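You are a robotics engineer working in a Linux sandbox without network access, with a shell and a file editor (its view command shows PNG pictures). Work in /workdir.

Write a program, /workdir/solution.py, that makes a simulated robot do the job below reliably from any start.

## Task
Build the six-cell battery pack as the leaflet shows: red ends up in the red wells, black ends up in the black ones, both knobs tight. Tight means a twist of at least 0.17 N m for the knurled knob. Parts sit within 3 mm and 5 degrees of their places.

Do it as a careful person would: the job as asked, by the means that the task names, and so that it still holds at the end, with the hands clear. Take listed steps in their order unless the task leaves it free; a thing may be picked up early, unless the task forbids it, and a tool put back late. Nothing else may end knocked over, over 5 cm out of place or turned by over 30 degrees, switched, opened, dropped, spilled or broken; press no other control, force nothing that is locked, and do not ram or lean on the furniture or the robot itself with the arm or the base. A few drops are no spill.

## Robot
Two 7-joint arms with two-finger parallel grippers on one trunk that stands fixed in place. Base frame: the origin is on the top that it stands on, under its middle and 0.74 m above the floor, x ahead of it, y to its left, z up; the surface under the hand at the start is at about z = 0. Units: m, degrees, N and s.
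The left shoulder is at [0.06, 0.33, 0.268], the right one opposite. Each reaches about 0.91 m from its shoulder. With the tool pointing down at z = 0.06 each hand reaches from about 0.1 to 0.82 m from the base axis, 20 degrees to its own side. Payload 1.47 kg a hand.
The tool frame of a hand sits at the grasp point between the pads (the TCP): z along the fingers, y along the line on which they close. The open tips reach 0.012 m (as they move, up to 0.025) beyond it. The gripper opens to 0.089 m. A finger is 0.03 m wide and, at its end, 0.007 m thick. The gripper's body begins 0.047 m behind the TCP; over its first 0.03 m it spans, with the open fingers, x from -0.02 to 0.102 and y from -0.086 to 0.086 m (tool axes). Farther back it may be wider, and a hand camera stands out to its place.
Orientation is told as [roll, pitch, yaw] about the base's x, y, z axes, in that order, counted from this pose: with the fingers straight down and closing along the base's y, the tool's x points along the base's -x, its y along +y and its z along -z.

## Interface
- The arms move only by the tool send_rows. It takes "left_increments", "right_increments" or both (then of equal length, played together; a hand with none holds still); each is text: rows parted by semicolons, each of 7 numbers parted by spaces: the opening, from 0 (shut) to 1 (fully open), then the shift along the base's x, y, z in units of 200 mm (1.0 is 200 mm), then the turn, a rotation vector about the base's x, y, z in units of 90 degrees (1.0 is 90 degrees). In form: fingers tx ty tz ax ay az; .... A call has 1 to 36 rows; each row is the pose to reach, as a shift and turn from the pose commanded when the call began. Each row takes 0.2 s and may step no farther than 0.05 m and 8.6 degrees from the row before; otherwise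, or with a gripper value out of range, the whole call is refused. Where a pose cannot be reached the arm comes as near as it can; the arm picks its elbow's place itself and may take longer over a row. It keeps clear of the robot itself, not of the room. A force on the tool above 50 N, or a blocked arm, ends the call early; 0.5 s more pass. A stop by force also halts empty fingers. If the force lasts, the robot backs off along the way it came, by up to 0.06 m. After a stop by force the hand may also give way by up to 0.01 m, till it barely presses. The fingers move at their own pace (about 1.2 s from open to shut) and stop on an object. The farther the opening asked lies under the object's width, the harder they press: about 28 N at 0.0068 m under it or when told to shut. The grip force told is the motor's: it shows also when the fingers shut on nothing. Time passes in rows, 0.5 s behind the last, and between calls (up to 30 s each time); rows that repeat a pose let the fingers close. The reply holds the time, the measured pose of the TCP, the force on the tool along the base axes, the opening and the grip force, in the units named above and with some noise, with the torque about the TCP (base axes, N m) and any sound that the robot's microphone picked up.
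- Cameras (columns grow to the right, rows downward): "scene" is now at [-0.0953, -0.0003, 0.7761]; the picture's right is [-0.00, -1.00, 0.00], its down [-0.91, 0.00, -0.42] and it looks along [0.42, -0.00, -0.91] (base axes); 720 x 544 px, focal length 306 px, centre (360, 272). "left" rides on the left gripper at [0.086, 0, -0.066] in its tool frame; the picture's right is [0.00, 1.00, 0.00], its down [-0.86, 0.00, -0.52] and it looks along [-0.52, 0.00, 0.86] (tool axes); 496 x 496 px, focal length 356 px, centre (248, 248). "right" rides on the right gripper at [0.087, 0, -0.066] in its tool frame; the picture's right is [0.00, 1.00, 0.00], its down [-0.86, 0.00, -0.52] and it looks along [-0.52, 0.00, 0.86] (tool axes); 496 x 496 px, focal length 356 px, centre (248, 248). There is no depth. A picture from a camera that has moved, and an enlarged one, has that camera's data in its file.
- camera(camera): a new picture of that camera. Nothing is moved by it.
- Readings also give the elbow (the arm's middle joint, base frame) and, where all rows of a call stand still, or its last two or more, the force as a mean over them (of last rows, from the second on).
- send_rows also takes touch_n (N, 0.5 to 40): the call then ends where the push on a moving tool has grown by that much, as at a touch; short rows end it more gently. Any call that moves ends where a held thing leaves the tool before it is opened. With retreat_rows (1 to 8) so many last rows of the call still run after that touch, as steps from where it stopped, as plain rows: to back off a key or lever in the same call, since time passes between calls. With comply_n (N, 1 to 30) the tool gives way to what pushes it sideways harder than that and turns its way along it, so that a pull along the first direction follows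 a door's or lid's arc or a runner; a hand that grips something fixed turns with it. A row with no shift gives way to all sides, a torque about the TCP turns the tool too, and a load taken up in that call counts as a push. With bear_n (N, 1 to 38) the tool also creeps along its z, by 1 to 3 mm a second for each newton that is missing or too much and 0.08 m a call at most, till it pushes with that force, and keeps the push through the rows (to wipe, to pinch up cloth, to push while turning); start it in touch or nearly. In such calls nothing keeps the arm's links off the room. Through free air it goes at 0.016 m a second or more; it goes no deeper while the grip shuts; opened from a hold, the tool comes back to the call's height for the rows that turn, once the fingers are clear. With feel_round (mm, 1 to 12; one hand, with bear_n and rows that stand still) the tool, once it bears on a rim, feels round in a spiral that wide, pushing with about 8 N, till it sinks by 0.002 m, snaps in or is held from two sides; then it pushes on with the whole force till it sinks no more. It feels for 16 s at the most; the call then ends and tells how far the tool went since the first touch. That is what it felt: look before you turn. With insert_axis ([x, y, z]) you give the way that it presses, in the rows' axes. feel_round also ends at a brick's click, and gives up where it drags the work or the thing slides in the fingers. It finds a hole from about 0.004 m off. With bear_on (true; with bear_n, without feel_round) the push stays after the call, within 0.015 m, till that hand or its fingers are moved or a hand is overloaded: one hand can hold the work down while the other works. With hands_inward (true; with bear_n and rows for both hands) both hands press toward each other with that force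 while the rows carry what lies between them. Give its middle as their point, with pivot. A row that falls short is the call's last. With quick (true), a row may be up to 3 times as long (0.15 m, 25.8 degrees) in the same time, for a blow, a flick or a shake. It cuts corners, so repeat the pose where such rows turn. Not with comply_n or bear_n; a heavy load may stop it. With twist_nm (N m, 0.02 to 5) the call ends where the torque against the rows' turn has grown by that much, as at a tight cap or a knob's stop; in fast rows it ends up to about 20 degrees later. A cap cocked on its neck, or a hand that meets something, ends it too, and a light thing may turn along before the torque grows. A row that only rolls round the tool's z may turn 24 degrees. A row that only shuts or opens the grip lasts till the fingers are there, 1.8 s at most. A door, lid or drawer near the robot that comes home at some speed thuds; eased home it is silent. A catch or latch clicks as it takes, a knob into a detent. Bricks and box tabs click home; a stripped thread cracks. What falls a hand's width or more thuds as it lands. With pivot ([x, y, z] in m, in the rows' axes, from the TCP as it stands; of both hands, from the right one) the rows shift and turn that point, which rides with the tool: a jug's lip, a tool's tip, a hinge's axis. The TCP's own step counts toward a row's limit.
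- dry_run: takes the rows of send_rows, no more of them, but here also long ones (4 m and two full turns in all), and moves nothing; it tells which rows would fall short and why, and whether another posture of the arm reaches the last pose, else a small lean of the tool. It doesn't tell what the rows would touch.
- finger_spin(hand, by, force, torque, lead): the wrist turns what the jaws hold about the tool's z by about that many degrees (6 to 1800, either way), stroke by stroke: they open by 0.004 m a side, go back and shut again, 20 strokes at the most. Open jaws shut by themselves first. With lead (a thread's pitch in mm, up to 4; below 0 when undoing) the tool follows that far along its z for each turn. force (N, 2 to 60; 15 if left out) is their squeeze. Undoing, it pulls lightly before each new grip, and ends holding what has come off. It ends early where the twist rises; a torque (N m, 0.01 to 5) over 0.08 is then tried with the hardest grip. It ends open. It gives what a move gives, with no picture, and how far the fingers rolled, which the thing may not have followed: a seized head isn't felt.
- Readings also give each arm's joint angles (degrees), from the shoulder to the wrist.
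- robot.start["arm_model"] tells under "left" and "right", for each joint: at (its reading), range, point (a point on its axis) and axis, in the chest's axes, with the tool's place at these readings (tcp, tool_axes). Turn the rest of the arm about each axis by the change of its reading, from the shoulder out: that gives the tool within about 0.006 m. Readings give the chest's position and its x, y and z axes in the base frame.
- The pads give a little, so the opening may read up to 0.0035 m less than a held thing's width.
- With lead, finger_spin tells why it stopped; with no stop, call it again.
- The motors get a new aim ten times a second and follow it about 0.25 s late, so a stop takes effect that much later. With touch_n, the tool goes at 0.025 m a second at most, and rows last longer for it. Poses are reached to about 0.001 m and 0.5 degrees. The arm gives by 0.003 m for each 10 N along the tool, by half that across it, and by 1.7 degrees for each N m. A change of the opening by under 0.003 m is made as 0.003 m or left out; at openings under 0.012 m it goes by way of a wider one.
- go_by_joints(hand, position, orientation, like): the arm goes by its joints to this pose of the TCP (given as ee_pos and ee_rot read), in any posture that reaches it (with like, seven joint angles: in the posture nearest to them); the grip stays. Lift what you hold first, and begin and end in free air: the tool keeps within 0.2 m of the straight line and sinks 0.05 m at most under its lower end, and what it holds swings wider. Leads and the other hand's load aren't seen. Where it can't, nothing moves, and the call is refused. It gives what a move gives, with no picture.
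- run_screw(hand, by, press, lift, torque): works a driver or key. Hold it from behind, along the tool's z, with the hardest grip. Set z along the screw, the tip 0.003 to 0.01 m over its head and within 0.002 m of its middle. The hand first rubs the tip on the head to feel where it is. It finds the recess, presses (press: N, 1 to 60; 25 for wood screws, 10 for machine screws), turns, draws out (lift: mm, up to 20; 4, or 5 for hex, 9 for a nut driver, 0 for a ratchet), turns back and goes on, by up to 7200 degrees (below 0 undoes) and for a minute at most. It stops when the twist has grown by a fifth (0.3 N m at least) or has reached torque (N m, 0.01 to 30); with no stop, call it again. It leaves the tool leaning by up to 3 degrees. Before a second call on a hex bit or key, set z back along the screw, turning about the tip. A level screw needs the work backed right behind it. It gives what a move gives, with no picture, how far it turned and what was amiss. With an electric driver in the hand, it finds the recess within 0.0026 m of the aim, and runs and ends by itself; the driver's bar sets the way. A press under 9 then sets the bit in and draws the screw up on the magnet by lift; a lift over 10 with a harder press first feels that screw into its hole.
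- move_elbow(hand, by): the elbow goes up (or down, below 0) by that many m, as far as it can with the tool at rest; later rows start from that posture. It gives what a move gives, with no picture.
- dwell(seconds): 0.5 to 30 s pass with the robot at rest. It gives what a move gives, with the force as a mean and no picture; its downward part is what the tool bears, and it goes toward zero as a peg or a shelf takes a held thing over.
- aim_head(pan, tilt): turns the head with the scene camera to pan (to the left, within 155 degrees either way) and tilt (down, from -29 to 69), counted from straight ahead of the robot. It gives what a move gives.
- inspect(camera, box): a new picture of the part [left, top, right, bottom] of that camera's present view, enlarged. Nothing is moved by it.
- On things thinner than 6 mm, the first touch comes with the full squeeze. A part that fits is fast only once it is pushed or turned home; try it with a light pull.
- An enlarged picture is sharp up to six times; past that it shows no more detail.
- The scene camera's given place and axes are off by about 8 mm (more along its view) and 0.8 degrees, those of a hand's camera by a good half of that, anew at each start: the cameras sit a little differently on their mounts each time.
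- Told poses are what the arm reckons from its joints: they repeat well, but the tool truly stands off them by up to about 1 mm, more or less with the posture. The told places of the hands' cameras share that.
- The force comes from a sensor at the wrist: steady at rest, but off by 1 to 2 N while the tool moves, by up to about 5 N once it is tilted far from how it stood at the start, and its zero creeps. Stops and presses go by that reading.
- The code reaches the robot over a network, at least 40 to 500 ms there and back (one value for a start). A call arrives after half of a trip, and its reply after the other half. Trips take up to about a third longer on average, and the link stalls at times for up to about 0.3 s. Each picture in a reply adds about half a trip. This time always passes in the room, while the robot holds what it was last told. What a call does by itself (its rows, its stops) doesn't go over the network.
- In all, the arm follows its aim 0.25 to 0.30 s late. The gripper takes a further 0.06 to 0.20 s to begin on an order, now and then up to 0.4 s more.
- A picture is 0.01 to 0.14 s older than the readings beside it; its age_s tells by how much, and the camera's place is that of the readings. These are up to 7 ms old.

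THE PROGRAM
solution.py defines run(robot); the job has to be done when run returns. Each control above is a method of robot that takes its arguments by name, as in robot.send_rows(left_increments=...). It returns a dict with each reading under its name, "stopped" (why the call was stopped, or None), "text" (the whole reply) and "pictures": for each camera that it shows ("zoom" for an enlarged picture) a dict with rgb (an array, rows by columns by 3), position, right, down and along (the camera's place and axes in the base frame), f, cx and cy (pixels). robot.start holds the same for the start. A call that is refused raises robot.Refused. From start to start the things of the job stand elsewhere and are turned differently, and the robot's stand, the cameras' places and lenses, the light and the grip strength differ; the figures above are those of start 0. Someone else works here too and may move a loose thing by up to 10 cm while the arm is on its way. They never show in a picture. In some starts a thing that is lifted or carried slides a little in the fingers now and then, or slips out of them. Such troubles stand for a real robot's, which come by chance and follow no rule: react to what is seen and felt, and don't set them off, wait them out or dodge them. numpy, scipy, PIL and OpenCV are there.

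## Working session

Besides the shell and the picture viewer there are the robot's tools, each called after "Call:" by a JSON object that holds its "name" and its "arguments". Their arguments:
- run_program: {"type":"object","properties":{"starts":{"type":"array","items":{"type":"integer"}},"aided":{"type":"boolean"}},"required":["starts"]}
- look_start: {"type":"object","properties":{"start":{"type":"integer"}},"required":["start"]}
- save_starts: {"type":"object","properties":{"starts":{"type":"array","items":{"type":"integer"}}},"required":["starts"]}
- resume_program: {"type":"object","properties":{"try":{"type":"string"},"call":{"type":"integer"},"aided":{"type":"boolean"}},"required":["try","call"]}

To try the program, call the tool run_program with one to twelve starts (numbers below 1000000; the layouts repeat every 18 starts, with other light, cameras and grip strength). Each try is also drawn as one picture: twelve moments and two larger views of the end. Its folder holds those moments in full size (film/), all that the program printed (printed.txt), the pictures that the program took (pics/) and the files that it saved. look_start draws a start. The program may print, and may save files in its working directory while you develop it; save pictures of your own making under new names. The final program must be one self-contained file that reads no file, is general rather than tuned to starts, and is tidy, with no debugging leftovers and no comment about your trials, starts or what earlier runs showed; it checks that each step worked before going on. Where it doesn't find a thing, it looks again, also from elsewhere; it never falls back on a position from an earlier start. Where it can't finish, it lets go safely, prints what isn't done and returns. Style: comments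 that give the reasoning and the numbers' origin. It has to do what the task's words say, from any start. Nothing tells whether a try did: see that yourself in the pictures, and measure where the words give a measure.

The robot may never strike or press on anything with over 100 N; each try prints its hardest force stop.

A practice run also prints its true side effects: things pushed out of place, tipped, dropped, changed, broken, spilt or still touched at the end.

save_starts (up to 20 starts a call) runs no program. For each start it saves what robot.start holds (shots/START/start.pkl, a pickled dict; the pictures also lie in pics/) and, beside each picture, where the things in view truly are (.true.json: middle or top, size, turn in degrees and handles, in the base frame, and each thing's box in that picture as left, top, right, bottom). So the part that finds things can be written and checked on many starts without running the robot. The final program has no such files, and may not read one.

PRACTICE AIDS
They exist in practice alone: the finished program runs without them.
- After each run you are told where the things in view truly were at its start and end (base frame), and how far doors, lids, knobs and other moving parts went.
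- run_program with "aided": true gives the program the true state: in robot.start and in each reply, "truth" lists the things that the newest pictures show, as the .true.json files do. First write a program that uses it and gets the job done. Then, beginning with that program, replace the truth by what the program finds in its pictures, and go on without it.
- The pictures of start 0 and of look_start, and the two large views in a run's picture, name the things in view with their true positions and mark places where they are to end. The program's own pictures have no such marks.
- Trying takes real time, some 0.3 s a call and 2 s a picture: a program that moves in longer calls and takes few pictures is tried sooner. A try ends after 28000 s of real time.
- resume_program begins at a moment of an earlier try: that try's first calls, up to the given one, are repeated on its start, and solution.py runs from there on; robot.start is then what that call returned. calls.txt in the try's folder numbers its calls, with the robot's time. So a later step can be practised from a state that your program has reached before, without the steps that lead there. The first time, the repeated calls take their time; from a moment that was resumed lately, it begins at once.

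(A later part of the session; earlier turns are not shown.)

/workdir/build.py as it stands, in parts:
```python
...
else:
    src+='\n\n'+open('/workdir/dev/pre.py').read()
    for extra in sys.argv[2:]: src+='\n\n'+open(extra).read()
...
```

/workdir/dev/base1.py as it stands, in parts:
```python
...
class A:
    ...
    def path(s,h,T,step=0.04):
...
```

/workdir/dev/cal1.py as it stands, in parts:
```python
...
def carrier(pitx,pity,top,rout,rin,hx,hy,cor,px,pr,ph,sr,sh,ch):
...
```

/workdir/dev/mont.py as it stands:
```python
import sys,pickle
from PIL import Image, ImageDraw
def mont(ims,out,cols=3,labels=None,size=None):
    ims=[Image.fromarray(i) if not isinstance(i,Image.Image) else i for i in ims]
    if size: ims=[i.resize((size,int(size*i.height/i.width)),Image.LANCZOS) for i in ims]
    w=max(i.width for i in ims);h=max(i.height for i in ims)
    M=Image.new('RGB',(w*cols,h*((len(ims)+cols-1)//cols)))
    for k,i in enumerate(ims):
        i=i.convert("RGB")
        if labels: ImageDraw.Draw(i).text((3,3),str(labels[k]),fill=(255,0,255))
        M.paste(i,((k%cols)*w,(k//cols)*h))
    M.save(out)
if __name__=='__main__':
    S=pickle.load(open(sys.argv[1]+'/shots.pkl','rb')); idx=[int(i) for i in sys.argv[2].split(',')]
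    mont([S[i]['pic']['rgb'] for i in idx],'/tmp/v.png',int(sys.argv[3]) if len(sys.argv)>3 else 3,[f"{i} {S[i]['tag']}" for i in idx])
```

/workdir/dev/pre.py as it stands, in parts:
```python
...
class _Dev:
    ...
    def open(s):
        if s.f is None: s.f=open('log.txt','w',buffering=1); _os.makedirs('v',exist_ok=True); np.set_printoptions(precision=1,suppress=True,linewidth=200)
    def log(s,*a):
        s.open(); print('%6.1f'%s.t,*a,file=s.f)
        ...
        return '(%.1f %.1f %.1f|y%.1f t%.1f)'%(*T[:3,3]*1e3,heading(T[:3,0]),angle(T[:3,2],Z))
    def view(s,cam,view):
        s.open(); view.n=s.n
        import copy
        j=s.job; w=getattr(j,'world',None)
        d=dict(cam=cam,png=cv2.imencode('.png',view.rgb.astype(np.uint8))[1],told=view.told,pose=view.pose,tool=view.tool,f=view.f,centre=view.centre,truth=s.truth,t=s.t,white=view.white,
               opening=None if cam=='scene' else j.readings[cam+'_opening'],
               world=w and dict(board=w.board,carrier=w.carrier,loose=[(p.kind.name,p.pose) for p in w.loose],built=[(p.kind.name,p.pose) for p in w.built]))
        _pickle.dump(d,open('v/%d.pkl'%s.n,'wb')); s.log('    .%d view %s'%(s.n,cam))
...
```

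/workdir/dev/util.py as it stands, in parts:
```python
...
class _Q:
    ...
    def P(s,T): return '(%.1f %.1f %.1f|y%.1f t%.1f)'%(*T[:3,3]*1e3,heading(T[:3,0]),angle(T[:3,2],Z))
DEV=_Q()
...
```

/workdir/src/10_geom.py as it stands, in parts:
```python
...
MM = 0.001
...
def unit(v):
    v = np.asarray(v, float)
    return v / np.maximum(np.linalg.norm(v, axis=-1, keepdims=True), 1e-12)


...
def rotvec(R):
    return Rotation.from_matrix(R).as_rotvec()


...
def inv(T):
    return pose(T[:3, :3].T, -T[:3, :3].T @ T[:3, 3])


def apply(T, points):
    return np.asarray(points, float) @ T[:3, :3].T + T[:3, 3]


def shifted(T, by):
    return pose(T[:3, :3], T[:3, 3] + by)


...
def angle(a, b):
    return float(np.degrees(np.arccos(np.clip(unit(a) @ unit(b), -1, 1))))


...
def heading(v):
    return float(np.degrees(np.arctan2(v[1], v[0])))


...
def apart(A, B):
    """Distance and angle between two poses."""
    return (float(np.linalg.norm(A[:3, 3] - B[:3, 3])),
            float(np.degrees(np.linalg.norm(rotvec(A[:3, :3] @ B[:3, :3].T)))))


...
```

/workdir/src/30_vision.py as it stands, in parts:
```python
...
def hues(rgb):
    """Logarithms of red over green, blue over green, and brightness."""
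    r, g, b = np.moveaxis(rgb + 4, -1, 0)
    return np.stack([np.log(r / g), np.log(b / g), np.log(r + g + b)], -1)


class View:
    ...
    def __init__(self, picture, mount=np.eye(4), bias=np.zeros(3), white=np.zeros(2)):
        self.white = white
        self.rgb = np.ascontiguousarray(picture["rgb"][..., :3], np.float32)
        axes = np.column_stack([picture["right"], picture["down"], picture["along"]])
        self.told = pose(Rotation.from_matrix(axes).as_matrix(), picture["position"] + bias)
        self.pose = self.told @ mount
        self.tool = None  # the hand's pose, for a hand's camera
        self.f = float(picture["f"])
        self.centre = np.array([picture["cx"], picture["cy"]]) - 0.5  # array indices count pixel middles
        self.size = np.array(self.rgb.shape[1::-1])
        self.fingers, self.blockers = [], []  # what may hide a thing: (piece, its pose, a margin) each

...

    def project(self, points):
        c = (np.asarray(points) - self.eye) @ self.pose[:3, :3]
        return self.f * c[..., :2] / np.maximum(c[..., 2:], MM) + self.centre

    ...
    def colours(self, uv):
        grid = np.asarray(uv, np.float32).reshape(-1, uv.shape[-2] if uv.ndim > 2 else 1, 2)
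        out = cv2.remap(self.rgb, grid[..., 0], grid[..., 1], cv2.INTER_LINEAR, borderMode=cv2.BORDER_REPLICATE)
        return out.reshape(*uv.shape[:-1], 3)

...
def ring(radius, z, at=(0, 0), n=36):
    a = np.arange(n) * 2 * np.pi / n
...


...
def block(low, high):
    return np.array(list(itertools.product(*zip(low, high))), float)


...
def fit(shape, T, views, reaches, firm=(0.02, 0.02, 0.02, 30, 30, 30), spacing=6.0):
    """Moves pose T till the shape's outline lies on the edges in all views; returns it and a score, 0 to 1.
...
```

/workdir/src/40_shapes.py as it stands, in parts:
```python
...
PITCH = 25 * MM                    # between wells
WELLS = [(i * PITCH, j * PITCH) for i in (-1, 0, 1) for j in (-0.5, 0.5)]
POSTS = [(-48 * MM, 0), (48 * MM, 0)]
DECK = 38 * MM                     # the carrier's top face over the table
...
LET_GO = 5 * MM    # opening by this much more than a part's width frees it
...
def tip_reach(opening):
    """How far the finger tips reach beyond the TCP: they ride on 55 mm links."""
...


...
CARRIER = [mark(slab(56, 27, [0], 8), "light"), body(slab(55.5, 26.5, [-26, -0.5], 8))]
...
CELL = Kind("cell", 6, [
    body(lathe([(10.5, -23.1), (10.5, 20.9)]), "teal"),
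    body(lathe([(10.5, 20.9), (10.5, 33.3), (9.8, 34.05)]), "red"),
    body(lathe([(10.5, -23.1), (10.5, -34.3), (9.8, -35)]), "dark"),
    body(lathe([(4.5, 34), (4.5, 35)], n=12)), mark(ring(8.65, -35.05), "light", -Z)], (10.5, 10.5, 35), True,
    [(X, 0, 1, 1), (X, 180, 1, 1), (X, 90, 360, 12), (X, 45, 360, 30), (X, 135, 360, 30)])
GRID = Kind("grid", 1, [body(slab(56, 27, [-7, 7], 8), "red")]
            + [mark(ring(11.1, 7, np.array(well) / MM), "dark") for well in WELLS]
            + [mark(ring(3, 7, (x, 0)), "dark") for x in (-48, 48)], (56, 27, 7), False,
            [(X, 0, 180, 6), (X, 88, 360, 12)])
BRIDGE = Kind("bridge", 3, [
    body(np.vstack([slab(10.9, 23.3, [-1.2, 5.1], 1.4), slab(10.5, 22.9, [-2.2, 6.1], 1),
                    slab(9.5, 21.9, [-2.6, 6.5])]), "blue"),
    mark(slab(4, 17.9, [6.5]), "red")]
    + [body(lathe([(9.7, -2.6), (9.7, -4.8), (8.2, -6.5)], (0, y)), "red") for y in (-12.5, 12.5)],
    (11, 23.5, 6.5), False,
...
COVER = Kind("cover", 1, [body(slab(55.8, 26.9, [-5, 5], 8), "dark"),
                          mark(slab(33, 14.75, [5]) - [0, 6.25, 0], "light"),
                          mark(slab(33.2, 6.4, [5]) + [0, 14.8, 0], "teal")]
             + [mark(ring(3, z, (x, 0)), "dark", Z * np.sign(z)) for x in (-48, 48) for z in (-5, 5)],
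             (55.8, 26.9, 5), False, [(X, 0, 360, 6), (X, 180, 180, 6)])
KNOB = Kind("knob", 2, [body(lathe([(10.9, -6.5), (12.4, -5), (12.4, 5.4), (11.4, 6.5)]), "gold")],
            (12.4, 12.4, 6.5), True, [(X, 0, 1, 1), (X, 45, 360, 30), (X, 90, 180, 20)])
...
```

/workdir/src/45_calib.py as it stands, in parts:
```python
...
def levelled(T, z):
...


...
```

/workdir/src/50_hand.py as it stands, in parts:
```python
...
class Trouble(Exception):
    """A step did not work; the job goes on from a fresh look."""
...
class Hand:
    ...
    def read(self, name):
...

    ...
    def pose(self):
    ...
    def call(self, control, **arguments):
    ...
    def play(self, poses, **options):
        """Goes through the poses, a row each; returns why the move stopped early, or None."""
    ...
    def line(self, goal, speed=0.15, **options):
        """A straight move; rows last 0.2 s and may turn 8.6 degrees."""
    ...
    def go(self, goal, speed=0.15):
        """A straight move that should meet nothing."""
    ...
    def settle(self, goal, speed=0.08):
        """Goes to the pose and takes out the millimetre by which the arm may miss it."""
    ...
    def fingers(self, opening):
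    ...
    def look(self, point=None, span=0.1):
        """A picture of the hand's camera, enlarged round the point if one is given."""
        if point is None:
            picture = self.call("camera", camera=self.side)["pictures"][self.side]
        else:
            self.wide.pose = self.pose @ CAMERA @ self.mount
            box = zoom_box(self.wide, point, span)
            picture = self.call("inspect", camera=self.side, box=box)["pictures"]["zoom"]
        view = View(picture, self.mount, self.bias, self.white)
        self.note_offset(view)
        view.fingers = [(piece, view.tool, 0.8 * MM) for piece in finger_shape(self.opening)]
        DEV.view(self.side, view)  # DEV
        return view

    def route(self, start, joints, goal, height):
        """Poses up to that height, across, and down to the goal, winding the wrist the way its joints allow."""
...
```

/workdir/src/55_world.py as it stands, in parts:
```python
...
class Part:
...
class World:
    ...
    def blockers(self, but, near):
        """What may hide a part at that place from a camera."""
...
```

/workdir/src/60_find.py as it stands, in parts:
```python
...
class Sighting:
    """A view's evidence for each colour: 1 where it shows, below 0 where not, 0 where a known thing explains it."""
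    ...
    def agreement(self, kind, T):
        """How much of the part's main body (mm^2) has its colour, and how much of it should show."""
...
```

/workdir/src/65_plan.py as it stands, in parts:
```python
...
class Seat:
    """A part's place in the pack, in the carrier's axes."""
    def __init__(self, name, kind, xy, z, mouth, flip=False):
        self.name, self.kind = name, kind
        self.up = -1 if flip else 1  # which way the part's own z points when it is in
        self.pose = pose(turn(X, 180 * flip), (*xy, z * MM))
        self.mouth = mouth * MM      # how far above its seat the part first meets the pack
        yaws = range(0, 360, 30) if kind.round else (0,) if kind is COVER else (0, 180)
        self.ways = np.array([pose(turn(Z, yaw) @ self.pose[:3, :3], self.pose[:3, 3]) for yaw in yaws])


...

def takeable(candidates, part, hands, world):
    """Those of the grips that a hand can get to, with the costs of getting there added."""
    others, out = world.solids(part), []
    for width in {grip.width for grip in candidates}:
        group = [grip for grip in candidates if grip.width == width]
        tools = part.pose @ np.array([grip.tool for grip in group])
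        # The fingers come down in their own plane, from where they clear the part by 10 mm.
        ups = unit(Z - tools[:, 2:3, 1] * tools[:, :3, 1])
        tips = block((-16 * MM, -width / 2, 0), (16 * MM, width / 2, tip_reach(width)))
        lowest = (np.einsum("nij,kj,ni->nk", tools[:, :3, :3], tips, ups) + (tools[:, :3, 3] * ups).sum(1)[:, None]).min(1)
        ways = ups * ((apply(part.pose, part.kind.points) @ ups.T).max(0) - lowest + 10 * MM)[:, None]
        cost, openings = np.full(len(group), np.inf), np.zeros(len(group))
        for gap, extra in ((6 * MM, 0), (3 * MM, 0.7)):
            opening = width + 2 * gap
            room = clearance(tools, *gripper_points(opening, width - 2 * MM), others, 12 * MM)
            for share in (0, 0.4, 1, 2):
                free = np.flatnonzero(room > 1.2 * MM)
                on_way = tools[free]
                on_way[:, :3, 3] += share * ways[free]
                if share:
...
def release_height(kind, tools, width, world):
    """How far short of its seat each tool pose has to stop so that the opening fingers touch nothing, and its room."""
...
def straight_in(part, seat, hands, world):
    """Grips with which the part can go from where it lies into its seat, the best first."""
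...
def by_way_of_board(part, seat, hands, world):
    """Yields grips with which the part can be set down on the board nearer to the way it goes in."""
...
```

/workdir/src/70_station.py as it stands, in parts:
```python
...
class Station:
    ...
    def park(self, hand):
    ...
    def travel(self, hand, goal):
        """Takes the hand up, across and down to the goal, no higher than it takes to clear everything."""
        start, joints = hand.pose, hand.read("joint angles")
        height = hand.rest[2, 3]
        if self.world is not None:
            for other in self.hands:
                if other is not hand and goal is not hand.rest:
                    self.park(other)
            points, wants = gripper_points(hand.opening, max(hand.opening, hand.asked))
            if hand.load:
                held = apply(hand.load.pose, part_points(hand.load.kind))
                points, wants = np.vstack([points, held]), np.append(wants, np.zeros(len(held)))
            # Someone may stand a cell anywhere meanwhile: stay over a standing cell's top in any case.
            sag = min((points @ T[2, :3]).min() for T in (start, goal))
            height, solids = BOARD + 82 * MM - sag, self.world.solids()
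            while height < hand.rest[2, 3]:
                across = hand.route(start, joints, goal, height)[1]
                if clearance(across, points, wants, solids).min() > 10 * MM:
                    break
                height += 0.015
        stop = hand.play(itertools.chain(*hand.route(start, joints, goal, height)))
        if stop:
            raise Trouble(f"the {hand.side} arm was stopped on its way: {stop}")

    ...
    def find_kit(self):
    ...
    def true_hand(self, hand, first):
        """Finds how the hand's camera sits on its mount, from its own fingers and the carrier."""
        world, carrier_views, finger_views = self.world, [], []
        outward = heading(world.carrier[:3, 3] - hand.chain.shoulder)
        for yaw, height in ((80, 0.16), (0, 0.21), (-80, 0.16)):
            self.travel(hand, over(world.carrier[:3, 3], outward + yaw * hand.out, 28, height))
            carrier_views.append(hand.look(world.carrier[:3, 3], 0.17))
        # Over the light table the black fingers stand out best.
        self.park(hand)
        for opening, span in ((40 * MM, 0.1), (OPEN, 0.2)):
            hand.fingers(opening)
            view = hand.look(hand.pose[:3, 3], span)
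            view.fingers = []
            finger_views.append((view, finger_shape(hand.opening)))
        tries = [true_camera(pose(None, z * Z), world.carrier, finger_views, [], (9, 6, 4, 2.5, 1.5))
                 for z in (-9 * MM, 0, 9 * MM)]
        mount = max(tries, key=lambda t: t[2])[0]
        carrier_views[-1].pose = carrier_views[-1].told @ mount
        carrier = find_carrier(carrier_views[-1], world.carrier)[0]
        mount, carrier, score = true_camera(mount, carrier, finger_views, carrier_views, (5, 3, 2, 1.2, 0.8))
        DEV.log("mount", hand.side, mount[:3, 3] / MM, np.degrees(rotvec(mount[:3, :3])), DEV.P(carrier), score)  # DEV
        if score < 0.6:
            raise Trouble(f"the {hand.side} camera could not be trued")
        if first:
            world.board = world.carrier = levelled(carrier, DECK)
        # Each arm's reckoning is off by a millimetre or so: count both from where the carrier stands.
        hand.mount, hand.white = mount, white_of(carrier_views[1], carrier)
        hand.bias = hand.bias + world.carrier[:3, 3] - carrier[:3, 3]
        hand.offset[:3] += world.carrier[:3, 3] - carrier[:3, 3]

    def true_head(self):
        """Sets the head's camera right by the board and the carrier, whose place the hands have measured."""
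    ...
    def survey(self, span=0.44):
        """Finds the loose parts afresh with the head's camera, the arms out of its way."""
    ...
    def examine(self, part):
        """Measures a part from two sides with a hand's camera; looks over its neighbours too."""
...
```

```bash
cd /workdir && cat dev/util.py dev/run_collect.py dev/show.py; ls shots/17 shots/17/pics; python3 -c "
import json
d=json.load(open('shots/17/pics/000_scene.true.json'))
print(json.dumps(d)[:3000])"
```

```text
import glob,pickle,sys,time,json,os
sys.path.insert(0,'/workdir/dev')
from mont import mont
from scipy.optimize import least_squares
for _f in sorted(glob.glob('/workdir/src/*.py')):
    exec(compile(open(_f).read(),_f,'exec'))
np.set_printoptions(precision=3,suppress=True,linewidth=160)
def toolpose(r,h): return pose(Rotation.from_euler('xyz',r[h+'_ee_rot'],degrees=True).as_matrix()@DOWN,r[h+'_ee_pos'])
def draw(view,items,up=1,crop=None,found=True,reach=4):
    im=cv2.resize(view.rgb.astype(np.uint8),None,fx=up,fy=up,interpolation=cv2.INTER_CUBIC)
    for shape,T in items:
        p,n,q,w=edges(shape,T,view,reach,4)
        uv=view.project(apply(T,p))
        for a,b,ww in zip(uv,q,w):
            good=ww>0 and np.linalg.norm(a-b)<1.5
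            x,y=((a+0.5)*up-0.5).round().astype(int)
            im[max(y,0):y+1+(up>1),max(x,0):x+1+(up>1)]=(0,255,0) if good else (255,0,255)
    return im
def dimfit(make,x0,scale,views,rounds,verbose=True):
    """make(x)->list of (shape,T,view index list, mount). Free fit of any numbers."""
    x=np.array(x0,float); scale=np.array(scale,float)
    for reach in rounds:
        sets=[]
        for j,(shape,T,vi,mount) in enumerate(make(x)):
            for i in vi:
                v=views[i]; v.pose=v.told@mount
                p,n,q,w=edges(shape,T,v,reach,5)
                _,_,own=outline(shape,T,v,5)
                # express each point as a mix of two piece points
                idx=[]
                for pt,k in zip(p,own):
                    P=shape[k].points; uv=v.project(apply(T,P)) 
                    idx.append(k)
                A=np.zeros((len(p),2),int);Bf=np.zeros(len(p)); off=np.cumsum([0]+[len(s.points) for s in shape])
                for k in set(own):
                    P=shape[k].points; a=cv2.convexHull(v.project(apply(T,P)).astype(np.float32),returnPoints=False)[:,0]; b=np.roll(a,-1)
                    m=own==k; d=P[b]-P[a]; t=np.clip(((p[m][:,None]-P[a])*d).sum(2)/((d*d).sum(1)+1e-18),0,1)
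                    e=np.linalg.norm(P[a]+t[...,None]*d-p[m][:,None],axis=2).argmin(1)
                    A[m]=np.c_[a[e],b[e]]+off[k]; Bf[m]=t[np.arange(len(e)),e]
                g=w>0; sets.append((j,i,A[g],Bf[g],n[g],q[g],w[g],own[g],len(p)))
        xs=x.copy()
        def res(z,split=False):
            x=xs+z*scale; M=make(x); out=[]
            PP=[np.vstack([s.points for s in m[0]]) for m in M]
            for j,i,A,Bf,n,q,w,own,_ in sets:
                v=views[i]; v.pose=v.told@M[j][3]
                P=PP[j][A[:,0]]*(1-Bf[:,None])+PP[j][A[:,1]]*Bf[:,None]
                out.append(((q-v.project(apply(M[j][1],P)))*n).sum(1)*np.sqrt(w))
            if split: return out
            return np.concatenate(out+[(x-x0)/scale*0.3])
        r=least_squares(res,np.zeros(len(x)),loss='cauchy',f_scale=max(0.4,reach/6),max_nfev=8,diff_step=None,x_scale=1.0,jac=lambda z:np.array([(res(z+e*1e-3)-r0)/1e-3 for r0 in [res(z)] for e in np.eye(len(z))]).T)
        x=xs+r.x*scale
    out=res(r.x,True)
    if verbose: print("med res",np.round(np.percentile([np.median(np.abs(o)) for o in out if len(o)],[10,50,90,100]),2),"found",np.round(np.percentile([len(o)/max(1,s[-1]) for o,s in zip(out,sets)],[0,50]),2))
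    return x
def step6(v): return nudged(np.eye(4),np.r_[np.array(v[:3])*MM,np.radians(v[3:6])])
class _Q:
    def __getattr__(s,k): return lambda *a,**k: None
    def P(s,T): return '(%.1f %.1f %.1f|y%.1f t%.1f)'%(*T[:3,3]*1e3,heading(T[:3,0]),angle(T[:3,2],Z))
DEV=_Q()
KIND={k.name:k for k in (CELL,GRID,BRIDGE,COVER,KNOB)}
TRUE={'round cell':CELL,'cell grid':GRID,'contact bridge':BRIDGE,'pack cover':COVER,'knurled knob':KNOB}
def loadview(run,n):
    d=pickle.load(open(glob.glob(f'/workdir/runs/{run}/v/{n}.pkl')[0],'rb')); v=View.__new__(View)
    v.rgb=cv2.imdecode(d['png'],1).astype(np.float32); v.size=np.array(v.rgb.shape[1::-1])
    for k in ('told','pose','tool','f','centre','cam','truth','opening'): setattr(v,k,d[k])
    v.blockers=[]; v.fingers=[] if v.cam=='scene' else [(p,v.tool,0.8*MM) for p in finger_shape(v.opening)]
    v.n=n; v.world=None; v.white=d.get('white')
    if d['world']:
        w=World(d['world']['board'],[np.array([.06,.33,.268]),np.array([.06,-.33,.268])]); w.carrier=d['world']['carrier']
        w.loose=[Part(KIND[k],T) for k,T in d['world']['loose']]; w.built=[Part(KIND[k],T) for k,T in d['world']['built']]; v.world=w
    return v
def viewlist(run): return sorted(int(os.path.basename(f)[:-4]) for f in glob.glob(f'/workdir/runs/{run}/v/*.pkl'))
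def run(robot):
    st=Station(robot)
    st.find_kit()
    for k,h in enumerate(st.hands): st.true_hand(h,k==0)
    st.true_head()
    B=st.world.board; T=[]
    for x in (-0.2,0.2): st.head_look(apply(B,(x,0.0,-0.02)),0.42); T+=[t for t in DEV.truth if t not in T]
    K={'round cell':CELL,'cell grid':GRID,'contact bridge':BRIDGE,'pack cover':COVER,'knurled knob':KNOB}
    todo=[];seen=set()
    for t in T:
        if t['name'] in K and tuple(t['centre']) not in seen:
            seen.add(tuple(t['centre']))
            p=Part(K[t['name']],pose(turn(Z,t['yaw'])@turn(Y,t['tilt']),t['centre'])); st.world.loose.append(p)
            if p.kind is KNOB or 5<t['tilt']<175 or np.random.rand()<0.25: todo.append(p)
    for p in sorted(todo,key=lambda p:-p.middle[1]):
        eyes=[];hands=st.hands
        try:
            for k in range(2):
                h,g=st.vantage(p,hands,eyes); hands=[h]
                st.travel(h,g); v=h.look(p.middle,max(0.13,p.kind.size+0.05)); eyes.append(v.eye)
                DEV.log('LOOK',v.n,p.kind.name,*p.middle.round(4).tolist(),round(p.tilt))
        except Trouble as e: DEV.log('TROUBLE',e)
    for h in st.hands: st.park(h)
from util import *
run=sys.argv[1]; ns=[int(i) for i in sys.argv[2].split(',')]
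mont([loadview(run,n).rgb.astype(np.uint8) for n in ns],'/tmp/v.png',int(sys.argv[3]) if len(sys.argv)>3 else 3,ns,int(sys.argv[4]) if len(sys.argv)>4 else None)
shots/17:
pics
start.pkl

shots/17/pics:
000_left.json
000_left.png
000_left.true.json
000_right.json
000_right.png
000_right.true.json
000_scene.json
000_scene.png
000_scene.true.json
{"time_s": 0.0, "things": [{"name": "round cell", "centre": [0.301, 0.385, 0.047], "size": [0.021, 0.021, 0.07], "yaw": -174.0, "tilt": 0, "foot_top_z": [0.012, 0.082], "box": [258, 248, 272, 267]}, {"name": "round cell", "centre": [0.245, 0.224, 0.047], "size": [0.021, 0.021, 0.07], "yaw": -19.0, "tilt": 0, "foot_top_z": [0.012, 0.082], "box": [308, 277, 319, 296]}, {"name": "round cell", "centre": [0.335, 0.265, 0.047], "size": [0.021, 0.021, 0.07], "yaw": 10.0, "tilt": 180, "foot_top_z": [0.012, 0.082], "box": [304, 246, 315, 264]}, {"name": "round cell", "centre": [0.405, 0.36, 0.047], "size": [0.021, 0.021, 0.07], "yaw": 60.0, "tilt": 180, "foot_top_z": [0.012, 0.082], "box": [281, 221, 292, 238]}, {"name": "round cell", "centre": [0.405, 0.3, 0.047], "size": [0.021, 0.021, 0.07], "yaw": 110.0, "tilt": 180, "foot_top_z": [0.012, 0.082], "box": [300, 224, 311, 242]}, {"name": "round cell", "centre": [0.418, 0.084, 0.047], "size": [0.021, 0.021, 0.07], "yaw": 88.0, "tilt": 0, "foot_top_z": [0.012, 0.082], "box": [374, 235, 383, 255]}, {"name": "cell grid", "centre": [0.4, -0.068, 0.019], "size": [0.112, 0.054, 0.014], "yaw": -166.0, "tilt": 0, "foot_top_z": [0.012, 0.026], "box": [417, 248, 440, 284]}, {"name": "contact bridge", "centre": [0.24, 0.017, 0.018], "size": [0.022, 0.047, 0.013], "yaw": -20.0, "tilt": 0, "foot_top_z": [0.012, 0.025], "box": [380, 301, 398, 317]}, {"name": "contact bridge", "centre": [0.277, -0.141, 0.018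], "size": [0.022, 0.047, 0.013], "yaw": 129.0, "tilt": 0, "foot_top_z": [0.012, 0.025], "box": [442, 300, 458, 319]}, {"name": "contact bridge", "centre": [0.433, -0.156, 0.018], "size": [0.022, 0.047, 0.013], "yaw": 117.0, "tilt": 0, "foot_top_z": [0.012, 0.025], "box": [453, 254, 467, 270]}, {"name": "pack cover", "centre": [0.3, -0.03, 0.025], "size": [0.11, 0.053, 0.01], "yaw": -90.0, "tilt": 0, "foot_top_z": [0.02, 0.03], "box": [389, 279, 432, 306]}, {"name": "knurled knob", "centre": [0.284, 0.276, 0.019], "size": [0.025, 0.024, 0.013], "yaw": 69.0, "tilt": 0, "foot_top_z": [0.012, 0.025], "box": [297, 271, 307, 280]}, {"name": "knurled knob", "centre": [0.407, 0.425, 0.019], "size": [0.025, 0.024, 0.013], "yaw": -3.0, "tilt": 0, "foot_top_z": [0.012, 0.025], "box": [264, 228, 273, 236]}, {"name": "pack leaflet", "centre": [0.588, 0.151, 0.133], "size": [0.42, 0.193, 0.265], "yaw": -91.0, "tilt": 0, "foot_top_z": [0.0, 0.265], "box": [298, 113, 452, 242]}, {"name": "pack kit board", "centre": [0.35, 0.12, 0.017], "size": [0.62, 0.24, 0.034], "yaw": -90.0, "tilt": 0, "foot_top_z": [0.0, 0.034], "box": [255, 213, 474, 332]}, {"name": "cell carrier", "centre": [0.32, 0.127, 0.063], "size": [0.125, 0.054, 0.102], "yaw": -90.0, "tilt": 0, "foot_top_z": [0.012, 0.114], "box": [334, 254, 380, 289]}]}
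```

View /workdir/start0/pics/000_scene.png

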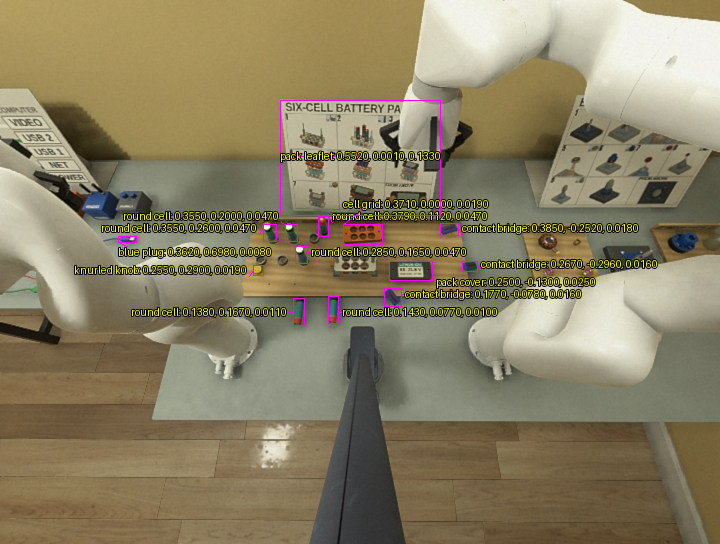

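```bash
cd /workdir && export OMP_NUM_THREADS=1 && grep view runs/008_start17/log.txt | head -12; ls pics runs/003_start0/pics runs/002_start0/pics | head -60; rm -f /tmp/v.png; python3 dev/show.py 008_start17 $(grep "view left" runs/008_start17/log.txt | head -3 | awk '{print substr($2,2)}' | paste -sd,) 3
```

```text
  14.7     .5 view scene
  14.7     .6 view scene
  19.3     .8 view left
  23.2     .10 view left
  27.1     .12 view left
  34.3     .15 view left
  36.9     .17 view left
  42.7     .19 view right
  46.5     .21 view right
  50.5     .23 view right
  58.2     .26 view right
  60.9     .28 view right
pics:

runs/002_start0/pics:
000_left.json
000_left.png
000_right.json
000_right.png
000_scene.json
000_scene.png
001_zoom.json
001_zoom.png
002_zoom.json
002_zoom.png
003_zoom.json
003_zoom.png
004_zoom.json
004_zoom.png
005_zoom.json
005_zoom.png

runs/003_start0/pics:
000_left.json
000_left.png
000_right.json
000_right.png
000_scene.json
000_scene.png
003_right.json
003_right.png
004_zoom.json
004_zoom.png
007_right.json
007_right.png
009_right.json
009_right.png
012_right.json
012_right.png
014_zoom.json
014_zoom.png
016_zoom.json
016_zoom.png
019_zoom.json
019_zoom.png
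021_zoom.json
021_zoom.png
024_left.json
024_left.png
027_left.json
027_left.png
029_left.json
029_left.png
031_left.json
031_left.png
```

View /tmp/v.png

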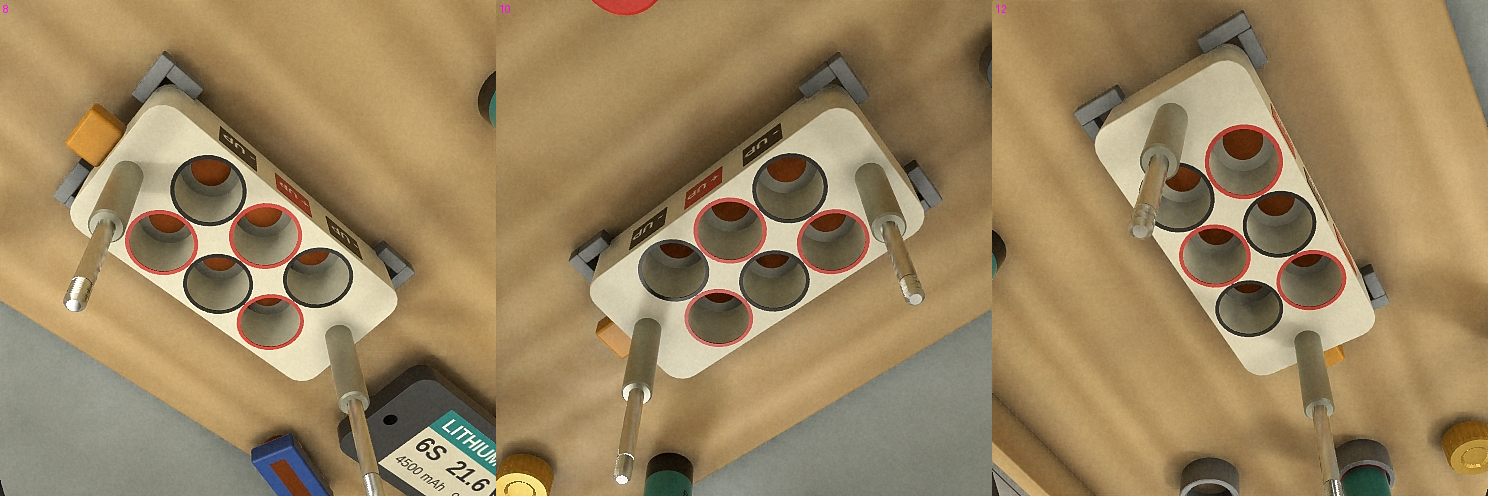

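```bash
cd /workdir && python3 - <<'E'
import sys; sys.path.insert(0,'dev')
from mont import mont
import cv2,glob,os
fs=sorted(glob.glob('runs/002_start0/pics/*zoom.png'))[:2]
if os.path.exists('/tmp/v.png'): os.remove('/tmp/v.png')
mont([cv2.imread(f)[...,::-1] for f in fs],'/tmp/v.png',2,[os.path.basename(f) for f in fs],None)
E
cat dev/mont.py
```

```text
import sys,pickle
from PIL import Image, ImageDraw
def mont(ims,out,cols=3,labels=None,size=None):
    ims=[Image.fromarray(i) if not isinstance(i,Image.Image) else i for i in ims]
    if size: ims=[i.resize((size,int(size*i.height/i.width)),Image.LANCZOS) for i in ims]
    w=max(i.width for i in ims);h=max(i.height for i in ims)
    M=Image.new('RGB',(w*cols,h*((len(ims)+cols-1)//cols)))
    for k,i in enumerate(ims):
        i=i.convert("RGB")
        if labels: ImageDraw.Draw(i).text((3,3),str(labels[k]),fill=(255,0,255))
        M.paste(i,((k%cols)*w,(k//cols)*h))
    M.save(out)
if __name__=='__main__':
    S=pickle.load(open(sys.argv[1]+'/shots.pkl','rb')); idx=[int(i) for i in sys.argv[2].split(',')]
    mont([S[i]['pic']['rgb'] for i in idx],'/tmp/v.png',int(sys.argv[3]) if len(sys.argv)>3 else 3,[f"{i} {S[i]['tag']}" for i in idx])
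```

View /tmp/v.png

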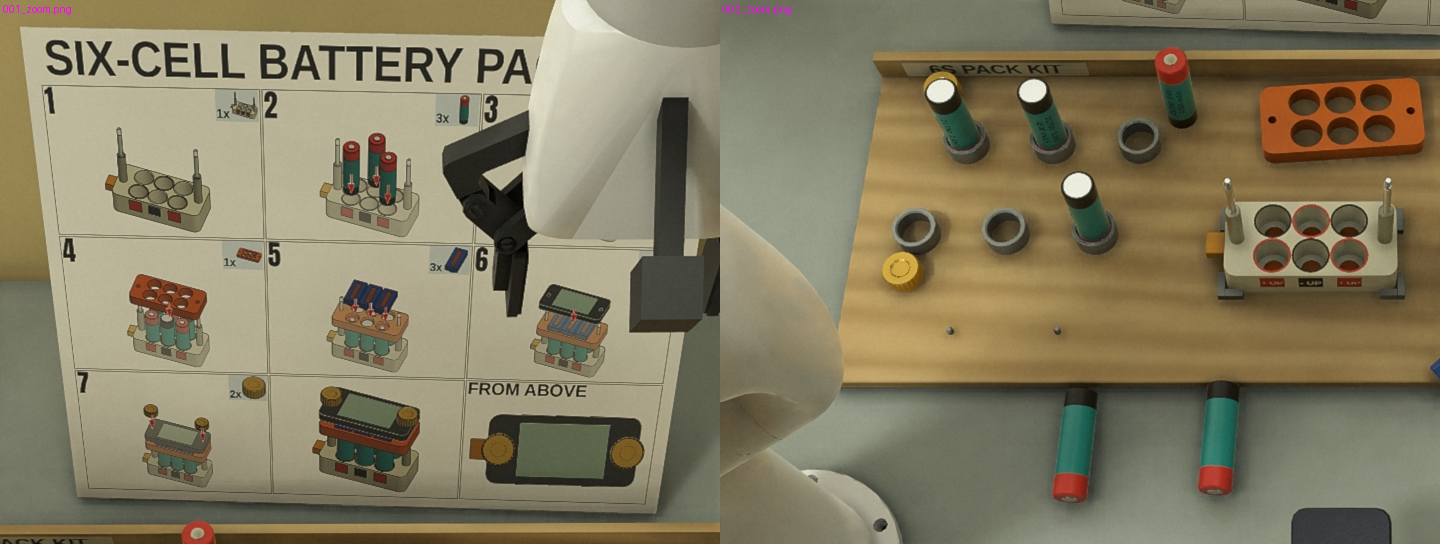

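```bash
cd /workdir && cat > src/75_handle.py <<'E'
# ---------------------------------------------------------------- taking and putting

CREEP = 0.005  # m/s: the arm stops 0.25 s late and gives 0.3 mm per N, so a touch at this speed ends 4 N harder


class Handler(Station):
    """Takes parts, measures them in the fingers, and puts them down."""

    def pick(self, part, grip):
        hand, world, kind = grip.hand, self.world, part.kind
        hand.asked = grip.opening
        self.travel(hand, shifted(part.pose @ grip.tool, grip.way_out))
        # A last look from here: the part may have been moved, and the arm errs here as it will at the grip.
        view = hand.look(part.middle, kind.size + 0.05)
        view.blockers = world.blockers(part, part.middle)
        lean = 1e-3 if np.abs(part.pose[2, :3]).max() > 0.9999 else 1
        T, score = fit(kind.shape, part.pose, [view], (3, 2, 1.2, 0.8), (3 * MM, 3 * MM, 0.3 * MM, lean, lean, 2))
        coloured, shown = Sighting(view, world, part).agreement(kind, T)
        DEV.log("last look", DEV.P(T), "%.2f %d/%d" % (score, coloured, shown), "was", DEV.P(part.pose))  # DEV
        if score < SURE or coloured < 0.5 * shown or apart(T, part.pose)[0] > 4 * MM:
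            raise Trouble(f"the {kind.name} has moved")
        part.pose = T
        goal = T @ grip.tool
        hand.settle(shifted(goal, grip.way_out))
        hand.way_out = grip.way_out
        if hand.line(goal, 0.015, touch_n=3.5):
            raise Trouble(f"a finger met something beside the {kind.name}")
        hand.settle(goal, 0.02)
        hand.fingers(0)
        # The pads give by up to 3.5 mm.
        if not -4.5 * MM < hand.opening - grip.width < 2 * MM:
            hand.fingers(grip.opening)
            raise Trouble(f"the fingers missed the {kind.name}")
        world.loose.remove(part)
        hand.load, hand.width = Part(kind, inv(grip.tool), 0), grip.width
        hand.go(shifted(goal, grip.way_out), 0.04)
        self.weigh_up(hand)

    def weigh_up(self, hand):
        """Measures where the held part sits in the fingers, and whether it has slid since the last look."""
        load = hand.load
        view = hand.look(apply(hand.pose, load.middle), load.kind.size + 0.04).seen_from_tool()
        # The pads fix the part along their y, and about their x and z; it can only slide between them.
        still, score = fit(load.kind.shape, load.pose, [view], (1.5, 1, 0.7), (0.7 * MM, 0.2 * MM, 0.3 * MM, 0.3, 0.7, 0.3))
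        tries = [fit(load.kind.shape, shifted(load.pose, view.down * by * MM), [view], (4, 3, 2, 1.2, 0.7),
                     (1.5 * MM, 0.2 * MM, 3 * MM, 0.3, 6, 0.3)) for by in (0, 4, 8)]
        slid, better = max(tries, key=lambda t: t[1])
        DEV.held(load, still, score, slid, better)  # DEV
        if better > score + 0.1:
            still, score = slid, better
        if score < SURE or hand.opening < hand.width - 4.5 * MM:
            raise Trouble(f"the {load.kind.name} does not sit in the fingers as it should")
        load.pose, load.score = still, score

    def let_go(self, hand, gap):
        hand.fingers(hand.width + gap)
        part = Part(hand.load.kind, hand.pose @ hand.load.pose)
        hand.load = None
        return part

    def set_down(self, hand, target):
        """Stands the held part on the board in that pose."""
        kind = hand.load.kind
        self.travel(hand, shifted(target @ inv(hand.load.pose), 12 * MM * Z))
        self.weigh_up(hand)
        goal = target @ inv(hand.load.pose)
        hand.settle(shifted(goal, 5 * MM * Z), 0.02)
        hand.line(shifted(goal, -4 * MM * Z), CREEP, touch_n=2.5)
        DEV.log("set down at", (hand.pose[2, 3] - goal[2, 3]) / MM)  # DEV
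        part = self.let_go(hand, 2 * LET_GO)
        self.world.loose.append(part)
        hand.go(shifted(hand.pose, way_clear(hand.pose[None], hand.width, part)[0]), 0.04)
        return part

    def sight_pack(self, hand):
        """The carrier's pose as this arm, in this posture, reckons it."""
        world = self.world
        view = hand.look(world.carrier[:3, 3] + (world.top - DECK) / 2 * Z, 0.17)
        view.blockers = world.blockers(CARRIER, world.carrier[:3, 3])
        T, score = fit(CARRIER, world.carrier, [view], (2.5, 1.5, 1, 0.7), (2 * MM, 2 * MM, 0.3 * MM, 0.01, 0.01, 1))
        DEV.log("carrier", DEV.D(T, world.carrier), "%.2f" % score)  # DEV
        return T if score > SURE else world.carrier

    def insert(self, hand, seat, target):
        """Brings the held part to its seat and down into it; returns how far short it stands, still held."""
        world, kind = self.world, seat.kind
        way = inv(world.carrier) @ target
        entry = max(seat.mouth, world.top - target[2, 3] + kind.half[2])
        self.travel(hand, shifted(target @ inv(hand.load.pose), (entry + 10 * MM) * Z))
        self.weigh_up(hand)
        if entry > seat.mouth + 10 * MM:
            hand.settle(shifted(target @ inv(hand.load.pose), (entry + 5 * MM) * Z))
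            if hand.line(shifted(target @ inv(hand.load.pose), (seat.mouth + 8 * MM) * Z), 0.02, touch_n=3.5):
                raise Trouble(f"the {kind.name} met something above its place")
            self.weigh_up(hand)
        goal = self.sight_pack(hand) @ way @ inv(hand.load.pose)
        short = release_height(kind, goal[None], hand.width, world)[0][0]
        DEV.log("short", short / MM)  # DEV
        height, shift, tries = seat.mouth + 2.5 * MM, np.zeros(3), iter(SEARCH)
        while True:
            hand.settle(shifted(goal, shift + height * Z), 0.02)
            before = hand.force
            stop = hand.line(shifted(goal, shift + (short or -4 * MM) * Z), CREEP, touch_n=3)
            left, push = hand.pose[2, 3] - goal[2, 3], hand.force - before
            DEV.log("peck", shift / MM, "left %.1f" % (left / MM), "push", push, stop)  # DEV
            if left < short + seat.play:
                return left
            height, shift = left + 2 * MM, next(tries, None)
            if shift is None:
                hand.go(shifted(goal, (entry + 10 * MM) * Z), 0.02)
                raise Trouble(f"the {kind.name} does not go in")


SEARCH = np.vstack([ring(0.7, 0, n=6), ring(1.4, 0, n=10)]) * MM
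E
cat > src/80_job.py <<'E'
# ---------------------------------------------------------------- the job

class Job(Handler):
    def seats(self):
        """The leaflet's steps in its order."""
        cells = [Seat(f"{'red' if red else 'black'}-up cell in well {k + 1}", CELL, WELLS[k], 13, 22, not red)
                 for red in (True, False) for k in range(6) if self.red_wells[k] == red]
        return (cells + [Seat("grid", GRID, (0, 0), 44, 39)]
                + [Seat(f"bridge {k + 1}", BRIDGE, ((k - 1) * PITCH, 0), 55, 3) for k in range(3)]
                + [Seat("cover", COVER, (0, 0), 66.5, 15)]
                + [Seat(f"knob {k + 1}", KNOB, POSTS[k], 81, 2) for k in range(2)])

    def fill(self, seat):
        world = self.world
        for _ in range(4):
            parts = sorted((p for p in world.loose if p.kind is seat.kind), key=lambda p: -seat.up * p.pose[2, 2])
            if not parts:
                self.survey()
                continue
            part = self.examine(parts[0])
            grip = next(iter(straight_in(part, seat, self.hands, world)), None)
            if grip is None:
                grip = next(by_way_of_board(part, seat, self.hands, world))
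                DEV.log("STAGE", DEV.G(grip, part))  # DEV
                self.pick(part, grip)
                self.set_down(grip.hand, grip.target)
                continue
            DEV.log("DIRECT", DEV.G(grip, part))  # DEV
            hand = grip.hand
            self.pick(part, grip)
            self.insert(hand, seat, grip.target)
            if seat.kind is KNOB:
                for _ in range(4):
                    reply = hand.call("finger_spin", hand=hand.side, by=1800, force=20, torque=0.24, lead=0.8)
                    DEV.log(reply["text"][:500])  # DEV
                    if reply["stopped"]:
                        break
            part = self.let_go(hand, LET_GO)
            hand.go(shifted(hand.pose, 25 * MM * Z), 0.03)
            part.pose = grip.target
            world.built.append(part)
            view = hand.look(part.middle, part.kind.size + 0.06)
            view.blockers = world.blockers(part, part.middle)
            T, score = fit(part.kind.shape, part.pose, [view], (4, 3, 2, 1), (0.5 * MM, 0.5 * MM, 5 * MM, 2, 2, 2))
            DEV.log("SEATED", seat.name, DEV.D(T, part.pose), "%.2f" % score)  # DEV
            return

    def run(self):
        self.find_kit()
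        for hand in self.hands:
            self.true_hand(hand, hand is self.hands[0])
        self.true_head()
        self.survey()
        for seat in self.seats():
            self.fill(seat)
        for hand in self.hands:
            self.park(hand)


def run(robot):
    try:
        Job(robot).run()
    except Trouble as trouble:
        DEV.log("TROUBLE", trouble)  # DEV
        print(trouble)
E
python3 - <<'E'
import re
def sub(f,a,b,n=1):
    s=open(f).read(); assert a in s,(f,a); open(f,'w').write(s.replace(a,b,n))
sub('src/30_vision.py','''    def project(self, points):''','''    def seen_from_tool(self):
        """The same picture, with all places counted in the axes of its hand's tool."""
        view, back = copy.copy(self), inv(self.tool)
        view.pose, view.down = back @ self.pose, -self.tool[2, :3]
        view.fingers = [(piece, back @ at, grow) for piece, at, grow in self.fingers]
        return view

    def project(self, points):''')
sub('src/50_hand.py','''        DEV.view(self.side, view)  # DEV''','''        if self.load:
            view.held = [(piece, view.tool @ self.load.pose, 0.8 * MM) for piece in self.load.kind.shape
                         if piece.planes is not None]
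        DEV.view(self.side, view)  # DEV''')
sub('src/30_vision.py','''        self.fingers, self.blockers = [], []  # what''','''        self.fingers, self.held, self.blockers = [], [], []  # what''')
sub('src/75_handle.py','''world.blockers(CARRIER, world.carrier[:3, 3])''','''world.blockers(CARRIER, world.carrier[:3, 3]) + view.held''')
sub('src/65_plan.py','''        # The fingers come down in their own plane, from where they clear the part by 10 mm.
        ups = unit(Z - tools[:, 2:3, 1] * tools[:, :3, 1])
        tips = block((-16 * MM, -width / 2, 0), (16 * MM, width / 2, tip_reach(width)))
        lowest = (np.einsum("nij,kj,ni->nk", tools[:, :3, :3], tips, ups) + (tools[:, :3, 3] * ups).sum(1)[:, None]).min(1)
        ways = ups * ((apply(part.pose, part.kind.points) @ ups.T).max(0) - lowest + 10 * MM)[:, None]
''','''        ways = way_clear(tools, width, part)
''')
sub('src/65_plan.py','''def takeable(''','''def way_clear(tools, width, part):
    """For each tool pose, the shift up in the fingers' own plane after which they clear the part by 10 mm."""
    ups = unit(Z - tools[:, 2:3, 1] * tools[:, :3, 1])
    tips = block((-16 * MM, -width / 2, 0), (16 * MM, width / 2, tip_reach(width)))
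    lowest = np.einsum("nij,kj,ni->nk", tools[:, :3, :3], tips, ups).min(1) + (tools[:, :3, 3] * ups).sum(1)
    return ups * ((apply(part.pose, part.kind.points) @ ups.T).max(0) - lowest + 10 * MM)[:, None]


def takeable(''')
sub('src/65_plan.py','''        yaws = range(0, 360, 30) if kind.round''','''        self.play = 2.5 * MM
        yaws = range(0, 360, 30) if kind.round''')
sub('src/70_station.py','''        stop = hand.play(itertools.chain(*hand.route(start, joints, goal, height)))
''','''        up, across, down = hand.route(start, joints, goal, height)
        stop = hand.play(up + across) or hand.play(down, touch_n=5)
''')
sub('src/70_station.py','''            world.board = world.carrier = levelled(carrier, DECK)
''','''            world.board = world.carrier = levelled(carrier, DECK)
            self.red_wells = red_wells(carrier_views[1], carrier)
''')
open('src/45_calib.py','a').write('''

def red_wells(view, carrier):
    """Which wells have a red ring: those whose red over green lies above the mean of all six."""
    rings = np.array([ring(11.8 * MM, 0, well) for well in WELLS])
    redness = np.median(hues(view.colours(view.project(apply(carrier, rings))))[..., 0], 1)
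    return redness > redness.mean()
''')
sub('dev/pre.py','''    def view(s,cam,view):''','''    def D(s,A,B):
        return 'd%s r%s'%(np.round((A[:3,3]-B[:3,3])*1e3,1),np.round(np.degrees(rotvec(A[:3,:3]@B[:3,:3].T)),1))
    def held(s,load,still,score,slid,better): s.log('held',s.D(still,load.pose),'%.2f'%score,'| loose',s.D(slid,load.pose),'%.2f'%better)
    def G(s,g,p):
        T=p.pose@g.tool; Q=g.target@g.tool
        ln=lambda T:'%+d/%+d'%(np.degrees(np.arcsin(T[2,0])),np.degrees(np.arcsin(T[2,1])))
        return '%s %s c%.1f w%d gap%d at%s lean%s yaw%d -> (%d %d t%d) lean%s yaw%d'%(p.kind.name,g.hand.side[0],g.cost,g.width/MM,(g.opening-g.width)/2/MM+.5,np.round(inv(g.tool)[:3,3]*1e3),ln(T),heading(T[:3,0]),*g.target[:2,3]/MM,angle(g.target[:3,2],Z),ln(Q),heading(Q[:3,0]))
    def view(s,cam,view):''')
sub('dev/pre.py','''opening=None if cam''','''load=None if cam=='scene' else [h.load and (h.load.kind.name,h.load.pose) for h in j.hands if h.side==cam][0],
               opening=None if cam''')
sub('dev/util.py',"v.blockers=[];","v.load=d.get('load'); v.held=[]; v.blockers=[];")
E
python3 build.py dev
```

```text
dev 1760 lines
```

Call:
{"name": "run_program", "arguments": {"starts": [17], "aided": true}}

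```text
start 17: the program ran to its end; ended at 327 s after 142 calls; force stops 0; side effects: none; picture: runs/009_start17/film.png
truly, at the start (base frame, m): round cell middle [0.301, 0.385, 0.047], turned -174.0 degrees; round cell middle [0.245, 0.224, 0.047], turned -19.0 degrees; round cell middle [0.335, 0.265, 0.047], turned 10.0 degrees; round cell middle [0.405, 0.36, 0.047], turned 60.0 degrees; round cell middle [0.405, 0.3, 0.047], turned 110.0 degrees; round cell middle [0.418, 0.084, 0.047], turned 88.0 degrees; cell grid middle [0.4, -0.068, 0.019], turned -166.0 degrees; contact bridge middle [0.24, 0.017, 0.018], turned -20.0 degrees; contact bridge middle [0.277, -0.141, 0.018], turned 129.0 degrees; contact bridge middle [0.433, -0.156, 0.018], turned 117.0 degrees; pack cover middle [0.3, -0.03, 0.025], turned -90.0 degrees; knurled knob middle [0.284, 0.276, 0.019], turned 69.0 degrees; knurled knob middle [0.407, 0.425, 0.019], turned -3.0 degrees; pack leaflet middle [0.588, 0.151, 0.133], turned -91.0 degrees; pack kit board middle [0.35, 0.12, 0.017], turned -90.0 degrees; cell carrier middle [0.32, 0.127, 0.063], turned -90.0 degrees
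truly, at the end (base frame, m): round cell middle [0.308, 0.145, 0.051], turned 95.0 degrees; round cell middle [0.333, 0.12, 0.051], turned 9.0 degrees; round cell middle [0.335, 0.265, 0.047], turned 10.0 degrees; round cell middle [0.405, 0.36, 0.047], turned 60.0 degrees; round cell middle [0.404, 0.3, 0.047], turned 101.0 degrees; round cell middle [0.307, 0.095, 0.051], turned 57.0 degrees; cell grid middle [0.4, -0.068, 0.019], turned -166.0 degrees; contact bridge middle [0.24, 0.017, 0.018], turned -20.0 degrees; contact bridge middle [0.277, -0.141, 0.018], turned 129.0 degrees; contact bridge middle [0.433, -0.156, 0.018], turned 117.0 degrees; pack cover middle [0.3, -0.03, 0.025], turned -90.0 degrees; knurled knob middle [0.284, 0.276, 0.019], turned 69.0 degrees; knurled knob middle [0.407, 0.425, 0.019], turned -2.0 degrees; pack kit board middle [0.35, 0.12, 0.017], turned -90.0 degrees; cell carrier middle [0.32, 0.127, 0.063], turned -90.0 degrees; pack leaflet middle [0.588, 0.151, 0.133], turned -91.0 degrees
the left arm was stopped: stopped in row 5 (left hand): the held thing left the tool; the commanded pose is now the measured one
```

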